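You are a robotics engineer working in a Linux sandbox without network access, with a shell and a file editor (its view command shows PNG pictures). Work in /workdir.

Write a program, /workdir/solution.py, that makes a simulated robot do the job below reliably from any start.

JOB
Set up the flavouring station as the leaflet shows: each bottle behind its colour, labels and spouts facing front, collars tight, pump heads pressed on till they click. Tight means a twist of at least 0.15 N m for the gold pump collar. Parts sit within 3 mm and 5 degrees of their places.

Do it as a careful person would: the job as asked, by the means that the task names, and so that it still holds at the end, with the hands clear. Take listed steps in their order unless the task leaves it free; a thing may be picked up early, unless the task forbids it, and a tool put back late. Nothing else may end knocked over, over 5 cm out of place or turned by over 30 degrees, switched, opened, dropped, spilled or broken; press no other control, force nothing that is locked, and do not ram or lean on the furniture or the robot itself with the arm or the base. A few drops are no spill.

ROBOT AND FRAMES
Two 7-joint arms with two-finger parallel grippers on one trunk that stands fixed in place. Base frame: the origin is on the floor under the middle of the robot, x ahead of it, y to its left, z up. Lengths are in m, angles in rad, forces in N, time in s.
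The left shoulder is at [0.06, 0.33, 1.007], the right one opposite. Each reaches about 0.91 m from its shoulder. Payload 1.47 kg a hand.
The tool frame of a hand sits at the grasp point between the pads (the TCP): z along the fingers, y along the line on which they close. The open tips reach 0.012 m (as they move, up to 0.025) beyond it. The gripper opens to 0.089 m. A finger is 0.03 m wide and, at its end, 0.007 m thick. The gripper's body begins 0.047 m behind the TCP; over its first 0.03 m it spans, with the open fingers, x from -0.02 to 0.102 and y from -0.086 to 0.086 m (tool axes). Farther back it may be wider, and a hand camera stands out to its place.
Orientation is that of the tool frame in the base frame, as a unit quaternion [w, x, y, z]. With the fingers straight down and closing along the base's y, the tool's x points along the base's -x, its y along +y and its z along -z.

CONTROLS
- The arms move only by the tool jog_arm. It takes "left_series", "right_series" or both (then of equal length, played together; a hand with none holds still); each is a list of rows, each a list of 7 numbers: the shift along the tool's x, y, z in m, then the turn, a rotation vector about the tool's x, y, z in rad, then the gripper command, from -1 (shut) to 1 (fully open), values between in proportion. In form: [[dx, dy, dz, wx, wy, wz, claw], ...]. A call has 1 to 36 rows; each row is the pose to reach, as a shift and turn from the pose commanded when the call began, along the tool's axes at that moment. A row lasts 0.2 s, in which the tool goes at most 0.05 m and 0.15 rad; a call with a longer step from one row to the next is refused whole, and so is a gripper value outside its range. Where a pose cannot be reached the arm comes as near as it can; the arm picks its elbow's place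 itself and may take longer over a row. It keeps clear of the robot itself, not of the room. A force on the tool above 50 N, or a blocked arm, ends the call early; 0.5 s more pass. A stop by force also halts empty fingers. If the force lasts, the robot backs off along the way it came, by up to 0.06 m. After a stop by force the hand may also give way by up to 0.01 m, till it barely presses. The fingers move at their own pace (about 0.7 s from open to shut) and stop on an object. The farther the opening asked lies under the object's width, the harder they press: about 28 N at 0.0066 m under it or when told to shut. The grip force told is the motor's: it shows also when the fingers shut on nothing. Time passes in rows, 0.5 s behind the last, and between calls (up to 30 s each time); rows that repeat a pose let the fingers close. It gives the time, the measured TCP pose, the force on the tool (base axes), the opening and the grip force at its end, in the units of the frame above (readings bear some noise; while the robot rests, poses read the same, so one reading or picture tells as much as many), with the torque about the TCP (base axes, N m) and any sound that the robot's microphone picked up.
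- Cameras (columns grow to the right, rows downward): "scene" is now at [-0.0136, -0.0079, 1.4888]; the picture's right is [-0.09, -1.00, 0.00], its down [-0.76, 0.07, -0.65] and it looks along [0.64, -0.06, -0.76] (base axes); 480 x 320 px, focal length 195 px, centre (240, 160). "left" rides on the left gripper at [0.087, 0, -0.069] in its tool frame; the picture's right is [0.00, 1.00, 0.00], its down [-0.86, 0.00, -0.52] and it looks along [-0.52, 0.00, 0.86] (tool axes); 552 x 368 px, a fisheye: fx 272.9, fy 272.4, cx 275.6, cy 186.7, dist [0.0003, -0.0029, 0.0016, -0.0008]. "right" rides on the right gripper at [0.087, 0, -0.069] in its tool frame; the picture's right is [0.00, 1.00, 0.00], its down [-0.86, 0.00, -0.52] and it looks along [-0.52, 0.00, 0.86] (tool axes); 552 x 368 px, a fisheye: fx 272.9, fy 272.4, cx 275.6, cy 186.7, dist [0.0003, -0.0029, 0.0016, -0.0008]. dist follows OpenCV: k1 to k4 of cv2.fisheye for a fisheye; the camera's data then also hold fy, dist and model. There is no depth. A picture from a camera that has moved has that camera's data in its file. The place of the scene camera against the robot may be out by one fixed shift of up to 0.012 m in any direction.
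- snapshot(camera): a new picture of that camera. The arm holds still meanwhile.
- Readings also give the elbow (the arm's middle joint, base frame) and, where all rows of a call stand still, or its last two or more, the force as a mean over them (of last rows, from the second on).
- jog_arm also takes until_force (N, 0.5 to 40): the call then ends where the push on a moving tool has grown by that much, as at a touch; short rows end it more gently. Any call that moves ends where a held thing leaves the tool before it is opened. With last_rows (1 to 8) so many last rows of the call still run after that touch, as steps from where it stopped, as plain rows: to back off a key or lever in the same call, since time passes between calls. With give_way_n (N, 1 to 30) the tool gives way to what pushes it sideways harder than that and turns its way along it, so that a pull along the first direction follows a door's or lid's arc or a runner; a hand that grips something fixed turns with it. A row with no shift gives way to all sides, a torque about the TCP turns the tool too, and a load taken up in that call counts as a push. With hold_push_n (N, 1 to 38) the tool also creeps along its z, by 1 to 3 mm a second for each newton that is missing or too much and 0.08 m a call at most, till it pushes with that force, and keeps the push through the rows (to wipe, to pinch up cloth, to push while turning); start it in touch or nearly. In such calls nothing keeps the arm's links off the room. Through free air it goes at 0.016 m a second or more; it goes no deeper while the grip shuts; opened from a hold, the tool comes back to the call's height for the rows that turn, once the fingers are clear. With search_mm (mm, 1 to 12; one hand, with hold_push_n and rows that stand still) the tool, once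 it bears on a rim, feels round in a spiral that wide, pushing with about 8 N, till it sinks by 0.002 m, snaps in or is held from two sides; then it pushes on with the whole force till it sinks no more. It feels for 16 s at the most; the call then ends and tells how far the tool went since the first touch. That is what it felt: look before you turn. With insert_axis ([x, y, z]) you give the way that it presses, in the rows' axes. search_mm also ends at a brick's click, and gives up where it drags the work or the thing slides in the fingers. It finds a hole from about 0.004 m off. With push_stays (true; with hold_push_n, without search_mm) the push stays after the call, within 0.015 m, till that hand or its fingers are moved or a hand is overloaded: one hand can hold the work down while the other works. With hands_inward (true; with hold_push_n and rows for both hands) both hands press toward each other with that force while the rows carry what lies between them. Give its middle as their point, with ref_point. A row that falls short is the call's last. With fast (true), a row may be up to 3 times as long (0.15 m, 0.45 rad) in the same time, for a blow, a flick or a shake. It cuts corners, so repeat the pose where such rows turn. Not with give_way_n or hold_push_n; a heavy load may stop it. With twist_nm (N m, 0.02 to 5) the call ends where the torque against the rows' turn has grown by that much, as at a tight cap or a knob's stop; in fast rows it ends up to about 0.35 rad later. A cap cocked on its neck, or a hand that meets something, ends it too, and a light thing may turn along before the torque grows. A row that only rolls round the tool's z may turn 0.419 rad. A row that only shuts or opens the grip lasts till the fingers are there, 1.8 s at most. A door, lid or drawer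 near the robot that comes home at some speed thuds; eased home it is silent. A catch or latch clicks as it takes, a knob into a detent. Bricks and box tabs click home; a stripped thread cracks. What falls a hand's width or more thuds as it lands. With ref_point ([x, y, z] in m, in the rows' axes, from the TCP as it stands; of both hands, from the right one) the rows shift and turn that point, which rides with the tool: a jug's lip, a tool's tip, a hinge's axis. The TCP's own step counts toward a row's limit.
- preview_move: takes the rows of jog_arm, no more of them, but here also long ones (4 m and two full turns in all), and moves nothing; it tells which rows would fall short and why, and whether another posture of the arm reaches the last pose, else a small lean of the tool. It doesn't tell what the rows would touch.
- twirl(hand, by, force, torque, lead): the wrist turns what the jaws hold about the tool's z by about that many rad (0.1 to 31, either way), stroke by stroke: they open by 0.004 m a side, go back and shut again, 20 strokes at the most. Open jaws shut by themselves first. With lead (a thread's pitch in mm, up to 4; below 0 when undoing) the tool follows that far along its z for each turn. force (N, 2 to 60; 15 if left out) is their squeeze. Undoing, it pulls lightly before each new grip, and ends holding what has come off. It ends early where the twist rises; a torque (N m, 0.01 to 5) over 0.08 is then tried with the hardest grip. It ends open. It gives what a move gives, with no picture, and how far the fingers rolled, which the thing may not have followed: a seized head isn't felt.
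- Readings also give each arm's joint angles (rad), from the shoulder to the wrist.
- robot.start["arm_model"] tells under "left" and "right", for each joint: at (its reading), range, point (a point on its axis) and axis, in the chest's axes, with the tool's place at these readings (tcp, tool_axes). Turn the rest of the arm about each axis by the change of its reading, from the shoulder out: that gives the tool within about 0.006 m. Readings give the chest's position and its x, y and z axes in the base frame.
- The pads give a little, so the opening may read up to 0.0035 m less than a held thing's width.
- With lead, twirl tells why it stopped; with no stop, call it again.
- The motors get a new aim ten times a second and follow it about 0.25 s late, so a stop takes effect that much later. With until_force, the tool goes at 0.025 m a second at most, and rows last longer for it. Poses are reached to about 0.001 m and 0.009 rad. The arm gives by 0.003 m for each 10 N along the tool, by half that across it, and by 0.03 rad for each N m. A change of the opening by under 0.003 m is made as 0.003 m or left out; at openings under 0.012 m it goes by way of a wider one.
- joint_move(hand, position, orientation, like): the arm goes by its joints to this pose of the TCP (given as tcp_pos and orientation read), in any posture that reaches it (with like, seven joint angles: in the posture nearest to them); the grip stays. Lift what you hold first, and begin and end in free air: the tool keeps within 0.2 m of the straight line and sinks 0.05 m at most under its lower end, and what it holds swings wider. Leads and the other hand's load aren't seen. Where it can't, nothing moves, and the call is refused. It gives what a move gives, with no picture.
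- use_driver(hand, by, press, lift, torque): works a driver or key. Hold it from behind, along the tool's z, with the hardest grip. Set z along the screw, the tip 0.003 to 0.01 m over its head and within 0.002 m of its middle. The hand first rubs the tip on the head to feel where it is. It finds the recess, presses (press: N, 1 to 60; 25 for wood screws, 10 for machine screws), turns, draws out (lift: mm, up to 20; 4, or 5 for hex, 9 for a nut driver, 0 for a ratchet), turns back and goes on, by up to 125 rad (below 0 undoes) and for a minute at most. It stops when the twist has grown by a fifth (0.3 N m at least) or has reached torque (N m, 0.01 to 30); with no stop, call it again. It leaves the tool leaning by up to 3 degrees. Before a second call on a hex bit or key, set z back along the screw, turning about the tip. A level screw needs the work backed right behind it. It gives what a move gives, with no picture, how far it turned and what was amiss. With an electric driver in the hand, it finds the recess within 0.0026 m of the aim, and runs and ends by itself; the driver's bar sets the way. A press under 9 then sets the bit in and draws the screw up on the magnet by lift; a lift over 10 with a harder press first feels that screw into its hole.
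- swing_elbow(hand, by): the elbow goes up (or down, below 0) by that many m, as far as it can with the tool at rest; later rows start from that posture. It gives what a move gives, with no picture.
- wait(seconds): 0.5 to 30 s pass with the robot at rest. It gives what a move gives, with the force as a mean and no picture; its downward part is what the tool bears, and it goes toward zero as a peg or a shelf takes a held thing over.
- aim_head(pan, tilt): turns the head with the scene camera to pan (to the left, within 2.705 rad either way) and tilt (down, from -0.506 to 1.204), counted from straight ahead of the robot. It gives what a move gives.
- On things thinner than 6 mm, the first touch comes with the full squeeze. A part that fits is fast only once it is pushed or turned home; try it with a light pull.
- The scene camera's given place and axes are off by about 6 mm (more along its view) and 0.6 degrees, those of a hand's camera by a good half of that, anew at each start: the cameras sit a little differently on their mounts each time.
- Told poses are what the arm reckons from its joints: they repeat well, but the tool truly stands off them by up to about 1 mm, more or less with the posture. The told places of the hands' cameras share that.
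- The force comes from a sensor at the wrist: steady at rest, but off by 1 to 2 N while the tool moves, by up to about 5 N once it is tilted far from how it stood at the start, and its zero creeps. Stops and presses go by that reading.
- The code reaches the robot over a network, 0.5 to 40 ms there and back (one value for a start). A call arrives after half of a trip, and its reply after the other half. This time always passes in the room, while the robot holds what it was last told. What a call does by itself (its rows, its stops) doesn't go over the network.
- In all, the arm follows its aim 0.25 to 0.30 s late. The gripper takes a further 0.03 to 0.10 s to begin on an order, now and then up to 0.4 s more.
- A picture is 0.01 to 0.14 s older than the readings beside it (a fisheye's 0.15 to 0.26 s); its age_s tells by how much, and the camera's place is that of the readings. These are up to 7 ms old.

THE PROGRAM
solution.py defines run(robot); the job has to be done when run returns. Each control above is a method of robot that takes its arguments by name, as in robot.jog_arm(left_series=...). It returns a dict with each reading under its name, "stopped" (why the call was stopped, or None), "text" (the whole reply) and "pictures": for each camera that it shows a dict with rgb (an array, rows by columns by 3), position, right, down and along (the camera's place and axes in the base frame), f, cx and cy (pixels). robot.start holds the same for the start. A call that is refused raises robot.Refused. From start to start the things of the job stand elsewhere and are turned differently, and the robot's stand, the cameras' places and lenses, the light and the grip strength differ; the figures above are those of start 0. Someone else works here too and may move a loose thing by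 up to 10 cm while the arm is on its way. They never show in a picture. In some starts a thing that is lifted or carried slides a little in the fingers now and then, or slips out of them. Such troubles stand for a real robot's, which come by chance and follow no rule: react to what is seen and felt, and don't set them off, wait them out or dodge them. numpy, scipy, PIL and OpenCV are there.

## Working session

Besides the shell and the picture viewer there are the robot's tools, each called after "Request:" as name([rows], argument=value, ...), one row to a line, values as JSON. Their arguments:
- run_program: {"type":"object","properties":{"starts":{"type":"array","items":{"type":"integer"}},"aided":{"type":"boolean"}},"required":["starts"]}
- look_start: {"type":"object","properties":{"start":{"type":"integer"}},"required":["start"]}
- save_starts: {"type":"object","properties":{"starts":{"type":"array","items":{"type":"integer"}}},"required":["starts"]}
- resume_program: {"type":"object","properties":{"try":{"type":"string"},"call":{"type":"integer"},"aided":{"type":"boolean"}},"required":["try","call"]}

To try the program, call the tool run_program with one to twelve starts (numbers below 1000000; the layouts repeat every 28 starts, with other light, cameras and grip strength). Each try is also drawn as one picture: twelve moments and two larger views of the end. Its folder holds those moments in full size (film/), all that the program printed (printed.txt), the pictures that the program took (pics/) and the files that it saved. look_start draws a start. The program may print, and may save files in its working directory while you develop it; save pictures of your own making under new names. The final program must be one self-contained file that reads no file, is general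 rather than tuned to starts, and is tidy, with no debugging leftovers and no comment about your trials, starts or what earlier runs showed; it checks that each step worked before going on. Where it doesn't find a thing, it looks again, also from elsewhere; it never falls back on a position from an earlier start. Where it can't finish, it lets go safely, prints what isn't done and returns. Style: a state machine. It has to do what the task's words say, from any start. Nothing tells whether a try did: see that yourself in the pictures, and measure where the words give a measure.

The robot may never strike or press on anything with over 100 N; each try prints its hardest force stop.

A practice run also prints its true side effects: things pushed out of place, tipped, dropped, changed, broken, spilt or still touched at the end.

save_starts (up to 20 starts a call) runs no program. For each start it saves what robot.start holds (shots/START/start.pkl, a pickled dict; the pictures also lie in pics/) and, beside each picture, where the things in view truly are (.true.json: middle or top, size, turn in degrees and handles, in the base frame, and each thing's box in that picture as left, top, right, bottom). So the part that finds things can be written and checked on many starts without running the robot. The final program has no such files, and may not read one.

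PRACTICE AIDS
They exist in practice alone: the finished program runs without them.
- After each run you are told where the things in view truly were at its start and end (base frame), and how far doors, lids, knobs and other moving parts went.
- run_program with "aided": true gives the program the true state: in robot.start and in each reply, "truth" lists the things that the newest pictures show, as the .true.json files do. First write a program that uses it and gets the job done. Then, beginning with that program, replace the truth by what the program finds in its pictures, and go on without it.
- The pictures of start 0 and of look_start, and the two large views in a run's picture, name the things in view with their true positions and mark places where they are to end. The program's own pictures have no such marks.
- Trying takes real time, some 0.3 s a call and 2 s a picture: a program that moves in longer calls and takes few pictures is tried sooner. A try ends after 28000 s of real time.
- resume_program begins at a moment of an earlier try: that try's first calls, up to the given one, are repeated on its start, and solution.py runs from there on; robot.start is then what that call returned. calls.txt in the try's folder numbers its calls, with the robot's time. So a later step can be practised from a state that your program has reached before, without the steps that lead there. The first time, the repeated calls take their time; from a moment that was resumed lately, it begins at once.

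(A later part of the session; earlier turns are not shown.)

```bash
cd /workdir && ls && wc -l src/*.py && cat dev.py && cat lg.sh && ls -d */017* 017* 2>/dev/null
```

```text
an1.py
an2.py
an3.py
an4.py
an5.py
build.sh
dev.py
exp1.py
exp2.py
hooks.py
lg.sh
lib0.py
lib1.py
log.txt
m2.py
mk.sh
mock.py
pics
runs
shots
sol.py
solution.py
src
start0
t1.py
t10.py
t11.py
t12.py
t13.py
t14.py
t15.py
t16.py
t17.py
t18.py
t19.py
t2.py
t20.py
t21.py
t22.py
t23.py
t24.py
t25.py
t26.py
t3.py
t4.py
t5.py
t6.py
t7.py
t8.py
t9.py
tools.py
v
  132 src/p1_geometry.py
   90 src/p2_shapes.py
  252 src/p3_vision.py
  263 src/p4_arm.py
  142 src/p5_plan.py
  565 src/p6_job.py
 1444 total
from tools import *
import sol as S
from sol import *
np.set_printoptions(precision=2,suppress=True,linewidth=200)
def campose(p): return pose(p['position'],Rotation.from_matrix(np.array([p[k] for k in('right','down','along')]).T).as_matrix())
def told(P,h):
    L=[inverse(pose(p['tcp'],p['R']))@campose(p) for p in P if p['cam']==h]
    return L[0]@screw(np.mean([unscrew(inverse(L[0])@l) for l in L],0))
def view(p,T,M=None): return View(p,T,T if M is None else M,p['opening'])
def tpose(t):
    return pose([*t['centre'][:2],t['foot_top_z'][0]],turn(z=(t['yaw']+90)*DEG))
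def find_t(P,name):
    out={}
    for p in P:
        for t in p['truth'] or []:
            if name in t['name']: out[tuple(t['centre'])]=t
    return list(out.values())
def draw(v,items,f=3,roi=None,gamma=0.8,reach=2):
    im=up(np.ascontiguousarray(v.rgb[:,:,::-1]),f); im=(255*(im/255.)**gamma).astype(np.uint8)
    allp=[]
    for solids,frame,others in items:
        o=Outline(v,solids,frame,others); off,c=o.measure(v,reach); allp.append(o.pixels)
        for q,n,d,cc in zip(o.pixels,o.normals,off,c):
            a=((q+.5)*f-.5); col=(0,255,0) if cc>.5 and abs(d)<.5 else (0,255,255) if cc>.5 and abs(d)<1 else (0,0,255)
            cv2.circle(im,tuple((a*16).astype(int)),16,col,-1,cv2.LINE_AA,4)
    if roi=='auto':
        q=np.vstack(allp)
        if len(q):
            a=np.maximum(q.min(0)-15,0).astype(int); b=(q.max(0)+15).astype(int); im=im[a[1]*f:b[1]*f,a[0]*f:b[0]*f]
    elif roi: im=im[roi[1]*f:roi[3]*f,roi[0]*f:roi[2]*f]
    return im
from scipy.spatial import cKDTree
def bundle(sights,makers,dims,dsig,groups,reaches=(5,4,3,2,2,2)):
    """sights: (view,makerkey,arg,[group keys],place(*xs),others(*xs)); makers[key](dims,arg)->solids; groups: key->sigma array"""
    dims=dict(dims); names=list(dsig); idx={}; n=len(names)
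    for k,s in groups.items(): idx[k]=np.arange(n,n+len(s)); n+=len(s)
    sig=np.r_[[dsig[k] for k in names],np.concatenate([np.array(s,float) for s in groups.values()])]
    x=np.zeros(n); d0=dict(dims)
    for reach in reaches:
        cur={**d0,**{k:d0[k]+x[i]*sig[i] for i,k in enumerate(names)}}
        cache={}; rows=[]
        for v,mk,arg,gs,place,others in sights:
            if (mk,arg) not in cache:
                base=makers[mk](cur,arg); pert=[]
                P0=np.vstack([s.points for s in base]); T0=0
                for k in names:
                    sh=makers[mk]({**cur,k:cur[k]+0.1},arg); D=[]
                    for a,b in zip(base,sh):
                        dd=np.zeros_like(a.points)
                        if True:
                            _,j=cKDTree(np.c_[b.points,0.01*np.abs(b.marks[1])]).query(np.c_[a.points,0.01*np.abs(a.marks[1])])
                            dd=b.points[j]-a.points; dd-=(dd*b.marks[1][j]).sum(1)[:,None]*b.marks[1][j]; dd[np.linalg.norm(dd,axis=1)>0.0003]=0
                        D.append(dd/0.1)
                    pert.append(np.vstack(D))
                cache[mk,arg]=base,cKDTree(P0),pert
            base,tree,pert=cache[mk,arg]
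            xs=lambda x:[x[idx[g]]*sig[idx[g]] for g in gs]
            F=place(*xs(x)); o=Outline(v,base,F,others(*xs(x)))
            if len(o.points)<5: continue
            off,c=o.measure(v,reach); j=tree.query(o.points)[1]
            f=lambda F,P:((v.pixels(carry(F,P))-o.pixels)*o.normals).sum(1)
            cols=[];J=[]
            for i,k in enumerate(names): cols.append(i); J.append(f(F,o.points+pert[i][j]*0.01)/0.01*sig[i])
            for g in gs:
                for i in idx[g]:
                    y=x.copy(); y[i]+=0.01; cols.append(i); J.append(f(place(*xs(y)),o.points)/0.01)
            rows.append((np.array(cols),np.array(J).T,-off,c*min(1,40/len(c))/.09,mk))
        x0=x.copy()
        for scale in (reach,reach/2,reach/4,reach/4):
            H=np.eye(n); g=np.zeros(n); st={}
            for cols,J,r,w,mk in rows:
                e=r+J@(x-x0)[cols]; ww=w/(1+(e/scale)**2)**2
                H[np.ix_(cols,cols)]+=J.T@(ww[:,None]*J); g[cols]+=J.T@(ww*(J@x0[cols]-r)); st.setdefault(mk,[]).append(np.abs(e[w>0]))
            x=np.linalg.solve(H,g)
    sd=np.sqrt(np.diag(np.linalg.inv(H)))*sig
    print({k:'%.2f±%.2f'%(d0[k]+x[i]*sig[i],sd[i]) for i,k in enumerate(names)})
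    print({k:(round(np.median(np.concatenate(e)),2),round((np.concatenate(e)<1).mean(),2)) for k,e in st.items()})
    return {**d0,**{k:d0[k]+x[i]*sig[i] for i,k in enumerate(names)}},{k:x[i]*sig[i] for k,i in idx.items()}
def loadrun(name):
    import glob
    P=sum((pickle.load(open(f,'rb')) for f in sorted(glob.glob(f'runs/{name}/pics*.pkl'))),[])
    for p in P: p['rgb']=cv2.imdecode(p['rgb'],1)
    return P
def pview(p): return View(p,p['told'],p['mount'],round(p['opening'],4))
KINDS={k.name:k for k in [PAN,GRATE,PUMP,COLLAR,HEAD,*BOTTLES.values()]}
def show(name,idx,out='v/a.png',n=2,f=1.5):
    P=loadrun(name); cv2.imwrite(out,grid([up(bgr(P[i]),f) for i in idx],n))
#!/bin/sh
# lg.sh run from-pattern nlines
sed -E "s/(left|right) joints allow[^]]*\]//; s/stopped in row [0-9]+ \((left|right) hand\)=.*//; s/ +/ /g; s/'//g" runs/$1/log.txt | awk -v p="$2" -v k="${4:-1}" '$0~p{c++} c>=k' | head -${3:-40} | cut -c1-${W:-200}
runs/017_start12
runs/017_start32
runs/017_start43
runs/017_start56
runs/017_start57
runs/017_start59
runs/017_start61
runs/017_start63
runs/017_start66
runs/017_start69
runs/017_start72
runs/017_start82
```

```bash
cd /workdir && cat src/p6_job.py
```

```text
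# ---------------------------------------------------------------- the job

TABLE_GUESS = 0.75
SETS = (PUMP, COLLAR, HEAD)
STEPS = [(PAN, None), (GRATE, None), *((BOTTLES[colour], colour) for colour in POCKETS),
         *((kind, colour) for kind in SETS for colour in POCKETS)]
ZONES = [(-60, 300), (-60, -300), (-190, 0), (-190, 300), (-190, -300)]
PROBES = [(0, 0), (2, 0), (-2, 0), (0, 2), (0, -2), (3, 3), (-3, -3), (3, -3), (-3, 3)]
NEAREST = 0.37       # nothing nearer to the robot than this lies on the table
SLIDE = 16 * MM      # how far a carried part may slide down in the fingers unnoticed
MOST_SETBACKS = 8
TIGHT = 0.24


@dataclass(eq=False)
class Part:
    kind: Kind
    frame: np.ndarray
    mounted: bool = False     # a collar or head that sits on its bottle but is not fast yet
    turned: float = 0.0       # how far a collar has been screwed on


def title(step):
    kind, colour = step
    return f"{kind.name} on the {colour} bottle" if kind in SETS else kind.name


class Station:
    """The state machine. Each state is a method that gives the next state."""

    def __init__(self, robot):
        self.robot = robot
        self.arms = [Arm(robot, name) for name in ("left", "right")]
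        self.stand = None        # the stand's pose, as last seen
        self.layout = None       # and as first seen
        self.loose = []          # parts that have been seen waiting
        self.done = []           # steps that are finished
        self.part = None         # the part being worked on
        self.in_hand = None      # its pose in the tool frame while it is held
        self.grip = None         # the tool's pose at the part as it takes it
        self.put = None          # and as it puts it in its place
        self.stroke = None       # the angle by which the hand turns a collar at a time
        self.target = None       # the pose in which the part is to be let go
        self.setbacks = 0

    def run(self):
        state = self.find_stand
        while state:
            try:
                state = state()
            except (Trouble, self.robot.Refused) as trouble:
                print(f"{state.__name__}: {trouble}")
                self.setbacks += 1
                state = self.recover if self.setbacks <= MOST_SETBACKS else self.give_up

    # -- what is where

    @property
    def step(self):
        return next((step for step in STEPS if step not in self.done), None)

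    def seat(self, step, fast=True):
        """A part's place; a collar or head that is not fast yet sits higher."""
        kind, colour = step
        sunk = {COLLAR: THREAD_LENGTH, HEAD: HEAD_TRAVEL}.get(kind, 0) * fast
        return self.stand @ pose((kind.seat[0] * MM, POCKETS.get(colour, 0) * MM, kind.seat[1] * MM - sunk))

    def scene(self, *but):
        """The solids that are known, with their poses, but for the parts, steps and shapes given."""
        things = [(STAND, STAND, self.stand)]
        things += [(step, HOLLOW_PAN if step[0] is PAN else step[0].solids, self.seat(step)) for step in self.done]
        things += [(part, part.kind.solids, self.held if part is self.part and self.holding else part.frame)
                   for part in self.loose]
        return [(solids, frame) for thing, solids, frame in things if thing not in but]

    @property
    def holding(self):
        return self.in_hand is not None

    @property
    def held(self):
        return self.arm.tool @ self.in_hand

    def missing(self, kind):
        """How many parts of a kind are still needed but not known."""
        return sum(step[0] is kind and step not in self.done for step in STEPS) - sum(p.kind is kind for p in self.loose)

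    def height(self):
        """How far the held part is above its place."""
        return self.held[2, 3] - self.target[2, 3]

    # -- getting about

    def travel(self, goal):
        """Takes the working hand, and what it holds, over everything to a pose."""
        arm = self.arm
        body = [(finger_shape(round(arm.opening, 3)) + HAND_BODY, np.eye(4))]
        if self.holding:
            body.append((self.part.kind.solids, self.in_hand @ pose(-SLIDE * UP)))
            obstacles, floor = cloud(self.scene(self.part)), 0.02
        else:
            obstacles, floor = cloud(self.scene()), 0.16 if (PUMP, "blue") not in self.done else 0.06
        arm.glide(*route(arm.aim, goal, cloud(body), obstacles, self.stand[2, 3] + floor))

    def take_arm(self, arm):
        if arm is not self.arm:
            self.park()
        self.arm = arm

    def park(self):
        if distance(self.arm.aim, self.arm.home) > 0.01:
            self.travel(self.arm.home)

    # -- looking

    def recognise(self, view, kind, frame, radius, others):
        """Settles a waiting part near a pose; gives how sure that is, and the pose."""
        turns = np.arange(-4, 4.1, 1 if kind.corner else 4) * DEG if kind.yaws else [0]
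        middle = np.multiply(kind.pinch, MM) * UP
        if kind is GRATE:
            frame = sweep(view, kind.afar, frame, radius, 2 * MM, turns, others)[1]
            frame = sweep(view, kind.solids, frame, 8 * MM, MM, turns, others)[1]
            spread = (3, 3, 5, 3, 8, 3)
            frame = fit(view, kind.solids, frame, spread, others, middle=middle)[1]
            return max((fit(view, kind.solids, frame @ pose((0, bars * 8 * MM, 0)), spread, others, (2, 2, 2), middle)
                        for bars in range(-2, 3)), key=by_first)
        frame = sweep(view, kind.solids, frame, radius, 2 * MM, turns, others)[1]
        return fit(view, kind.solids, frame, (3, 3, 0.5, 0.1, 0.1, 4 if kind.yaws else 0.01), others, middle=middle)

    def spot(self, view, kind, centre):
        """Notes the parts of a kind that a picture shows round a point."""
        centre = np.r_[centre[:2], self.stand[2, 3] + kind.rests * MM]
        yaws = ((-15, 15) if kind is GRATE else (0,)) if kind.yaws else ()
        taken = [self.seat(step) for step in self.done if step[0] is kind]
        found = [self.recognise(view, kind, frame, 4 * MM, [])
                 for frame in search(view, kind.afar or kind.solids, centre, 0.21, yaws, 7 if kind in SETS else 4)
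                 if frame[0, 3] > NEAREST and all(distance(frame, seat) > 0.045 for seat in taken)]
        for share, frame in sorted(found, key=by_first, reverse=True):
            known = [part.frame for part in self.loose if part.kind is kind]
            if share > 0.6 and self.missing(kind) and all(distance(frame, other) > 0.022 for other in known):
                self.loose.append(Part(kind, frame))

    def look_at(self, centre, away=0.34, shift=(0, 0, 0)):
        """A picture of a point from above, or from as far toward a shifted place as the arm allows."""
        tool = self.arm.facing(centre, away)
        tools = [shifted(tool, np.multiply(shift, share * MM)) for share in (1, 0.7, 0.4)]
        self.travel(next((other for other in tools if self.arm.slack(other) > 10 * MM), tool))
        self.arm.fingers(FULL_OPENING)
        return self.arm.view()

    def survey(self, centre, kinds):
        """Looks round a point for the missing parts of some kinds, from two places if need be."""
        self.take_arm(self.arms[0 if centre[1] > 0 else 1])
        for shift in ((-kinds[0].slant, 0, 0), (-40, -110 * self.arm.side, 0)):
            if any(map(self.missing, kinds)):
                view = self.look_at(centre, shift=shift)
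                for kind in filter(self.missing, kinds):
                    self.spot(view, kind, centre)

    def zone(self, place):
        return carry(self.layout, np.r_[place, 0] * MM)

    def search_stand(self, view, centre):
        found = [fit(view, STAND, frame, (8, 8, 0.5 if self.layout is not None else 15, 0.1, 0.1, 4), reaches=(8, 5, 3, 2))
                 for frame in search(view, STAND, centre, 0.2, (0,), 3)]
        return max(found, key=by_first, default=(0, None))

    def see_stand(self, view):
        """How sure it is that the stand is about where it was, and its pose in a picture."""
        return fit(view, STAND, self.stand, (2, 2, 0.5, 0.02, 0.02, 1), self.scene(STAND))

    def note_stand(self, frame):
        self.stand = pose(np.r_[frame[:2, 3], self.stand[2, 3]], turn(z=heading(frame)))

    def check_stand(self):
        """Looks at the stand from the front, and searches for it if it has been moved."""
        view = self.look_at(carry(self.stand, (-0.02, 0, 0.02)), 0.3)
        share, frame = self.see_stand(view)
        if share < 0.6:
            share, frame = self.search_stand(view, self.stand[:3, 3])
        if share > 0.7 and distance(frame, self.stand) > 2 * MM:
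            self.note_stand(frame)

    def see_target(self, view):
        """Finds the part's place on the thing that takes it, which has some play of its own."""
        kind, colour = self.step
        self.target = self.seat(self.step, fast=False)
        if kind in (GRATE, COLLAR, HEAD):
            host = (PAN, None) if kind is GRATE else (PUMP, colour)
            spread, middle = ((1, 1, 0.3, 0.1, 0.1, 0.4), (0, 0, 0)) if kind is GRATE else ((1, 1, 0.3, 0.1, 0.1, 0.01), (0, 0, 0.13))
            share, frame = fit(view, host[0].solids, self.seat(host), spread, self.scene(host), middle=middle)
            if share > 0.5:
                self.target = pose(np.r_[frame[:2, 3], self.target[2, 3]], turn(z=heading(frame)))

    # -- states

    def find_stand(self):
        for arm in self.arms:
            arm.go(shifted(arm.aim, max(1.1 - arm.aim[2, 3], 0) * UP))
            arm.hop(arm.home, arm.chain.posture(arm.home))
        for x, y, side in ((0.68, 0, 0), (0.68, 0, 1), (0.62, 0.25, 0), (0.62, -0.25, 1)):
            self.arm = arm = self.arms[side]
            centre = np.array([x, y, TABLE_GUESS])
            arm.glide(arm.facing(centre, 0.38))
            share, frame = self.search_stand(arm.view(), centre)
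            if share > 0.6:
                self.stand = pose(frame[:3, 3], turn(z=heading(frame)))
                return self.calibrate
            arm.glide(arm.home)
        raise Trouble("the stand is nowhere to be seen")

    def calibrate(self):
        """Finds how the cameras sit on the hands, from the fingers and from the stand seen from several sides."""
        shots = []
        for arm in sorted(self.arms, key=lambda arm: arm is not self.arm):
            self.take_arm(arm)
            pictures = []
            for aside in (-32, 0, 32):
                arm.glide(arm.facing(carry(self.stand, (-0.02, 0, 0.02)), 0.3, aside * DEG))
                pictures.append(arm.snapshot())
            arm.mount_error = np.eye(4)
            arm.mount_error = fit_fingers([arm.view(picture).with_fingers() for picture in pictures], arm.mount)
            shots += [(self.arms.index(arm), arm.view(picture)) for picture in pictures]
        sights = []
        for number, (side, view) in enumerate(shots):
            def seen(x, side=side, view=view):
                return inverse(view.camera @ screw(x[6 * side:6 * side + 6]))

            def stand(x, seen=seen, slot=16 + 3 * number):
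                return seen(x) @ shifted(self.stand @ screw([*x[12:15], 0, 0, x[15]]), x[slot:slot + 3])
            sights += [(view, STAND, stand, []),
                       (view.with_fingers(), finger_shape(view.opening), lambda x, seen=seen, view=view: seen(x) @ view.tool, [])]
        spread = ([3 * MM] * 3 + [0.35 * DEG] * 3) * 2 + [10 * MM] * 3 + [2 * DEG] + [0.5 * MM] * 3 * len(shots)
        x, shares = refine(sights, spread, (10, 7, 5, 3, 2, 2))
        if min(shares[::2]) < 0.55:
            raise Trouble("the pictures of the stand do not agree")
        for side, arm in enumerate(self.arms):
            arm.mount_error = arm.mount_error @ screw(x[6 * side:6 * side + 6])
        self.layout = self.stand = self.stand @ screw([*x[12:15], 0, 0, x[15]])
        for kinds in sorted((list(BOTTLES.values()), [PUMP]), key=lambda kinds: -kinds[0].zone[1] * self.arm.side):
            self.survey(self.zone(kinds[0].zone), kinds)
        return self.choose

    def choose(self):
        """Picks the part for the next step of the leaflet, looking round for it if need be."""
        self.part = None
        if self.step is None:
            return self.finish
        kind = self.step[0]
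        for zone in [kind.zone, *ZONES, None]:
            parts = [part for part in self.loose if part.kind is kind]
            if parts:
                self.part = max(parts, key=lambda part: (part.mounted, part.frame[1, 3]))
                return self.push if self.part.mounted and kind is HEAD else self.locate
            if zone:
                self.survey(self.zone(zone), [kind])
        print(f"no {kind.name} is to be seen")
        return self.give_up

    def locate(self):
        """Chooses a grip and has a close look at the part from a little way off."""
        part, kind = self.part, self.part.kind
        if not kind.yaws:
            part.frame = pose(part.frame[:3, 3])
        if part.mounted:
            own = [step for step in self.done if step[1] == self.step[1]]
            arm, self.grip, self.stroke = choose_stroke(self.arms, self.seat(self.step), cloud(self.scene(part, *own)))
        else:
            arm, self.grip, self.put = choose_grip(self.arms, kind, part.frame, self.seat(self.step), cloud(self.scene(part)))
        self.take_arm(arm)
        self.travel(lookout(arm, kind, part.frame, ahead(part.frame @ self.grip)))
        arm.fingers(FULL_OPENING if kind is PAN else kind.opening * MM)
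        share, frame = self.recognise(arm.view(), kind, part.frame, (4 if kind is PAN else 10) * MM, self.scene(part))
        if share > 0.55:
            part.frame = frame
        elif share < 0.35 or not part.mounted:
            part.mounted = False
            raise Trouble(f"the {kind.name} is not where it was")
        return self.close_in

    def close_in(self):
        """Goes to just above the part and makes sure that it is still there."""
        arm, part, kind = self.arm, self.part, self.part.kind
        if kind is PAN:
            arm.fingers(kind.opening * MM)
        top = cloud([(kind.solids, part.frame)])[:, 2].max() - pinch_point(kind, part.frame)[2]
        arm.glide(shifted(part.frame @ self.grip, (top + (32 if part.mounted else 12) * MM) * UP))
        view, others = arm.view(), self.scene(part)
        if in_sight(view, kind.solids, part.frame, others):
            share, frame = fit(view, kind.solids, part.frame, (2, 2, 0.5, 0.1, 0.1, 1 if kind.yaws else 0.01), others,
                               (6, 4, 3, 2), np.multiply(kind.pinch, MM) * UP)
            if share < max(kind.sure - 0.1 * self.setbacks, 0.35) and not part.mounted:
                raise Trouble(f"the {kind.name} has been moved")
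            if share > 0.65 and kind is not GRATE:
                part.frame = frame
        return self.grasp

    def grasp(self):
        arm, part, kind = self.arm, self.part, self.part.kind
        tool = part.frame @ self.grip
        arm.go(shifted(tool, (arm.aim[2, 3] - tool[2, 3] - 4 * MM) * UP), within=MM)
        if arm.lower(arm.aim[2, 3] - tool[2, 3], 6, 4 * MM) and arm.tool[2, 3] > tool[2, 3] + 3 * MM:
            raise Trouble(f"the fingers met something on the way to the {kind.name}")
        if part.mounted:
            return self.tighten
        arm.fingers(SHUT)
        self.check_hold()
        between_pads = carry(inverse(arm.tool), pinch_point(kind, part.frame)) * (1, 0, 1)
        self.in_hand = pose(between_pads, self.put[:3, :3].T) @ pose(np.multiply(kind.pinch, -MM))
        lift = np.multiply(kind.lift, MM)
        arm.go(shifted(arm.aim, 8 * MM * UP), shifted(arm.aim, lift), pace=0.015)
        self.check_hold()
        return self.bring

    def check_hold(self):
        kind = self.part.kind
        if not max(kind.width - 4.5, 1) < self.arm.opening / MM < kind.width + 3:
            raise Trouble(f"the fingers do not hold the {kind.name}")

    def over_seat(self, back, up):
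        seat = self.seat(self.step, fast=False)
        return shifted(seat, self.stand[:3, :3] @ (-back * MM, 0, up * MM)) @ inverse(self.in_hand)

    def bring(self):
        """Carries the part to the stand and looks at its place."""
        arm, kind = self.arm, self.part.kind
        self.travel(self.over_seat(kind.approach[0], kind.mouth + (20 if kind.corner else 24)))
        self.check_hold()
        view = arm.view()
        share, frame = self.see_stand(view)
        if share < 0.35 and not self.setbacks:
            raise Trouble("the stand is not where it was")
        if share > 0.65 and kind in BOTTLES.values():
            self.note_stand(frame)
        for back in kind.approach[1:]:
            arm.glide(self.over_seat(back, kind.mouth + 14))
            view = arm.view()
        self.see_target(view)
        return self.tuck if kind.corner else self.insert

    def hover(self, place):
        """Takes the held part to a pose near by, keeping to the higher of the two levels."""
        arm = self.arm
        goal = place @ inverse(self.in_hand)
        rise = goal[2, 3] - arm.aim[2, 3]
        arm.go(shifted(arm.aim, rise * UP) if rise > 0 else shifted(goal, -rise * UP), goal, pace=0.02, within=0.8 * MM)
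        self.check_hold()

    def dip(self, forward, aside):
        """Dips a near corner of a flat part into its recess, some mm off the two walls, feels for these,
        and lays the part level along them. Tells whether it went in."""
        arm, kind = self.arm, self.part.kind
        side = np.sign(ahead(arm.aim)[1]) or 1
        corner = np.array([-kind.corner[0], side * kind.corner[1], 0]) * MM

        def place(forward, aside, depth, pitch, roll):
            shift = np.array([forward, -side * aside, kind.mouth - depth]) * MM
            return self.target @ pose(shift) @ pivot(corner, turn(y=-pitch * DEG) @ turn(x=-side * roll * DEG))

        def jams(*stage):
            return arm.feel([place(*stage) @ inverse(self.in_hand)], 7, MM) or arm.rest()[2] > idle[2] + 2
        self.hover(place(forward, aside, -14, 10, 2.2))
        idle = arm.rest()
        way = not jams(forward, aside, 3.5, 10, 2.2) and arm.nudge(side * self.target[:3, 1], 2 * aside + 2)
        if not way:
            return False
        aside -= way - 0.7
        way = not jams(forward, aside, 3.5, 10, 0) and arm.nudge(-self.target[:3, 0], 2 * forward + 2)
        if not way or jams(forward - way, aside, 3.5, 0, 0):
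            return False
        arm.feel([place(forward - way + 0.7, aside + 0.5, depth, 0, 0) @ inverse(self.in_hand)
                  for depth in (4, kind.mouth + 3)], 4, MM)
        return self.height() < kind.home * MM

    def tuck(self):
        if self.dip(3.5, 5) or self.dip(5.5, 9):
            return self.release
        raise Trouble(f"the {self.part.kind.name} does not go into its place")

    def takes_stem(self):
        """Presses lightly on the head; tells whether it sinks onto the pump's stem."""
        before = self.height()
        self.arm.lower(19 * MM, 26, MM)
        return self.arm.clicked or before - self.height() > 1.8 * MM

    def insert(self):
        """Lowers the part into its place; where it catches, lifts it a little and tries round about."""
        arm, kind = self.arm, self.part.kind
        clear = (kind.mouth + 24) * MM
        for x, y in PROBES:
            self.hover(shifted(self.target, (x * MM, y * MM, clear)))
            if self.height() < 35 * MM or not arm.lower(self.height() - 22 * MM, 3.5, 3 * MM):
                arm.lower(self.height() + 6 * MM, 3.5, 1.5 * MM)
            self.check_hold()
            clear = self.height() + 6 * MM
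            if self.height() < kind.home * MM and (kind is not HEAD or self.takes_stem()):
                self.part.mounted = kind in (COLLAR, HEAD)
                self.part.frame = self.target
                return {COLLAR: self.regrip, HEAD: self.press}.get(kind, self.release)
        raise Trouble(f"the {kind.name} catches {self.height() / MM:.0f} mm above its place")

    def regrip(self):
        """Lets the collar settle on the neck, to take it anew in the grip that suits turning."""
        self.let_go()
        return self.locate

    def twist(self, axis):
        """The torque on the hand about the upright through a point."""
        return (self.arm.torque + np.cross(self.arm.tool[:3, 3] - axis, self.arm.force))[2]

    def tighten(self):
        """Screws the collar down stroke by stroke, the last turns slowly, till it is tight."""
        arm, collar = self.arm, self.part
        axis, most = collar.frame[:3, 3], collar.turned + 1.5 * THREAD_ANGLE

        def turned(tool, angle):
            """A tool pose screwed along the thread; below zero is on."""
            return shifted(pivot(axis, turn(z=angle)) @ tool, THREAD_LENGTH * angle / THREAD_ANGLE * UP)

        def sweep_to(tool, angle, pace):
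            return [turned(tool, part) for part in np.linspace(0, angle, int(abs(angle) / pace) + 2)[1:]]
        while collar.turned < most:
            sunk = THREAD_LENGTH * min(collar.turned / THREAD_ANGLE, 1)
            collar.frame = pose(np.r_[axis[:2], self.seat(self.step, fast=False)[2, 3] - sunk])
            start = collar.frame @ self.grip
            back = heading(start @ inverse(arm.aim))
            if back > 5 * DEG:
                arm.fingers(COLLAR.opening * MM)
                arm.play(sweep_to(arm.aim, back, 7 * DEG))
            arm.go(start, within=MM)
            arm.fingers(SHUT)
            self.check_hold()
            idle = self.twist(axis)
            pace = (6 if collar.turned + self.stroke < 0.93 * THREAD_ANGLE else 2) * DEG
            stop = arm.play(sweep_to(shifted(start, -0.8 * MM * UP), -self.stroke, pace), twist_nm=0.2)
            angle = heading(start @ inverse(arm.tool))
            if stop and collar.turned + angle < 0.8 * THREAD_ANGLE:
                arm.play(sweep_to(arm.aim, angle, 6 * DEG), twist_nm=0.5)
                raise Trouble("the collar binds before it is down")
            collar.turned += angle
            for _ in range(8 if stop else 0):
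                if self.twist(axis) - idle > TIGHT:
                    return self.release
                arm.play([turned(arm.aim, -1 * DEG)] * 3)
        raise Trouble("the collar does not get tight")

    def press(self):
        """Presses the head on with the fingers that hold it."""
        arm = self.arm
        for _ in range(3):
            if not arm.clicked:
                arm.lower(8 * MM, 30, MM)
        clicked = arm.clicked
        arm.ease()
        if clicked:
            return self.release
        self.let_go()
        return self.push

    def push(self):
        """Presses on the top of a head with shut fingers, till it clicks or is found to be down."""
        arm = self.arm
        top = pose(self.target[:2, 3].tolist() + [self.seat(self.step)[2, 3] + HEAD_HEIGHT], (self.target @ self.put)[:3, :3])
        down = top @ pose((14.5 * MM, 0, 2.1 * MM - finger_tip(SHUT)))
        self.travel(shifted(down, 35 * MM * UP))
        arm.fingers(SHUT)
        arm.go(shifted(down, 22 * MM * UP), within=MM)
        if not arm.lower(28 * MM, 3.5, 1.5 * MM):
            self.part.mounted = False
            raise Trouble("the head is not on the pump")
        for _ in range(6):
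            if not arm.clicked and arm.force[2] < 45:
                arm.lower(10 * MM, 30, MM)
        home = arm.clicked or arm.tool[2, 3] < down[2, 3] + 2 * MM
        arm.ease()
        arm.go(shifted(arm.aim, 30 * MM * UP))
        if not home:
            raise Trouble("the head does not click")
        return self.tick_off

    def let_go(self):
        arm, kind = self.arm, self.part.kind
        arm.fingers(max(kind.opening * MM, arm.asked))
        self.in_hand = None
        arm.play(arm.path([shifted(arm.aim, 50 * MM * UP)], 0.02))

    def release(self):
        self.part.frame = self.seat(self.step)
        self.let_go()
        return self.tick_off if self.part.mounted else self.verify

    def verify(self):
        """Looks whether the part is in its place; in doubt, from other sides too."""
        arm, kind, seat = self.arm, self.part.kind, self.seat(self.step)
        others, direction = self.scene(self.part), ahead(arm.aim)
        for aside in (0, 1, -1):
            if kind.corner:
                view = self.look_at(seat[:3, 3] - (0.09, 0, 0), 0.24, (0, 60 * aside, 0))
                share, frame = fit(view, kind.solids, seat, (2, 2, 2, 0.5, 2, 1), others, (3, 2, 2))
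            else:
                self.travel(lookout(arm, kind, seat, turn(z=20 * aside * DEG) @ direction))
                share, frame = self.recognise(arm.view(), kind, seat, 3 * MM, others)
            if share > 0.45 and distance(frame, seat) < 7 * MM and lean(frame) < 5 * DEG:
                return self.tick_off
        raise Trouble(f"the {kind.name} does not sit in its place")

    def tick_off(self):
        self.loose.remove(self.part)
        self.done.append(self.step)
        self.setbacks = 0
        for arm in self.arms:
            arm.handicap = 0
        return self.choose

    def free_hand(self):
        """Puts back what is held, or notes where it was lost, and gets the fingers clear."""
        arm, part = self.arm, self.part
        if self.holding and not part.mounted:
            arm.rest()
            if arm.opening < MM:
                part.frame = self.held
            else:
                tool, lift = part.frame @ self.grip, np.multiply(part.kind.lift, MM)
                arm.play(arm.path([shifted(arm.aim, (arm.tool[2, 3] - arm.aim[2, 3] + 15 * MM) * UP)], 0.01))
                self.travel(shifted(tool, lift + SLIDE * UP))
                arm.feel([shifted(tool, way) for way in (lift, 8 * MM * UP, -6 * MM * UP)], 3.5, 2 * MM)
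        if part:
            self.let_go()

    def recover(self):
        """Takes up the step afresh, with a new look at the stand and for the part."""
        if self.layout is None:
            return self.find_stand
        part = self.part
        self.arm.handicap += 10 * (self.setbacks > 2)
        self.free_hand()
        self.part = None
        self.check_stand()
        if part in self.loose and not part.mounted:
            self.loose.remove(part)
            self.survey(np.r_[part.frame[:2, 3], self.stand[2, 3]], [part.kind])
        return self.choose

    def give_up(self):
        for step in STEPS:
            if step not in self.done:
                print(f"not done: {title(step)}")
        try:
            self.free_hand()
            if self.layout is not None:
                self.park()
        except (Trouble, self.robot.Refused) as trouble:
            print(f"the hand is not clear: {trouble}")
        return None

    def finish(self):
        self.park()
        return None


def run(robot):
    Station(robot).run()
```

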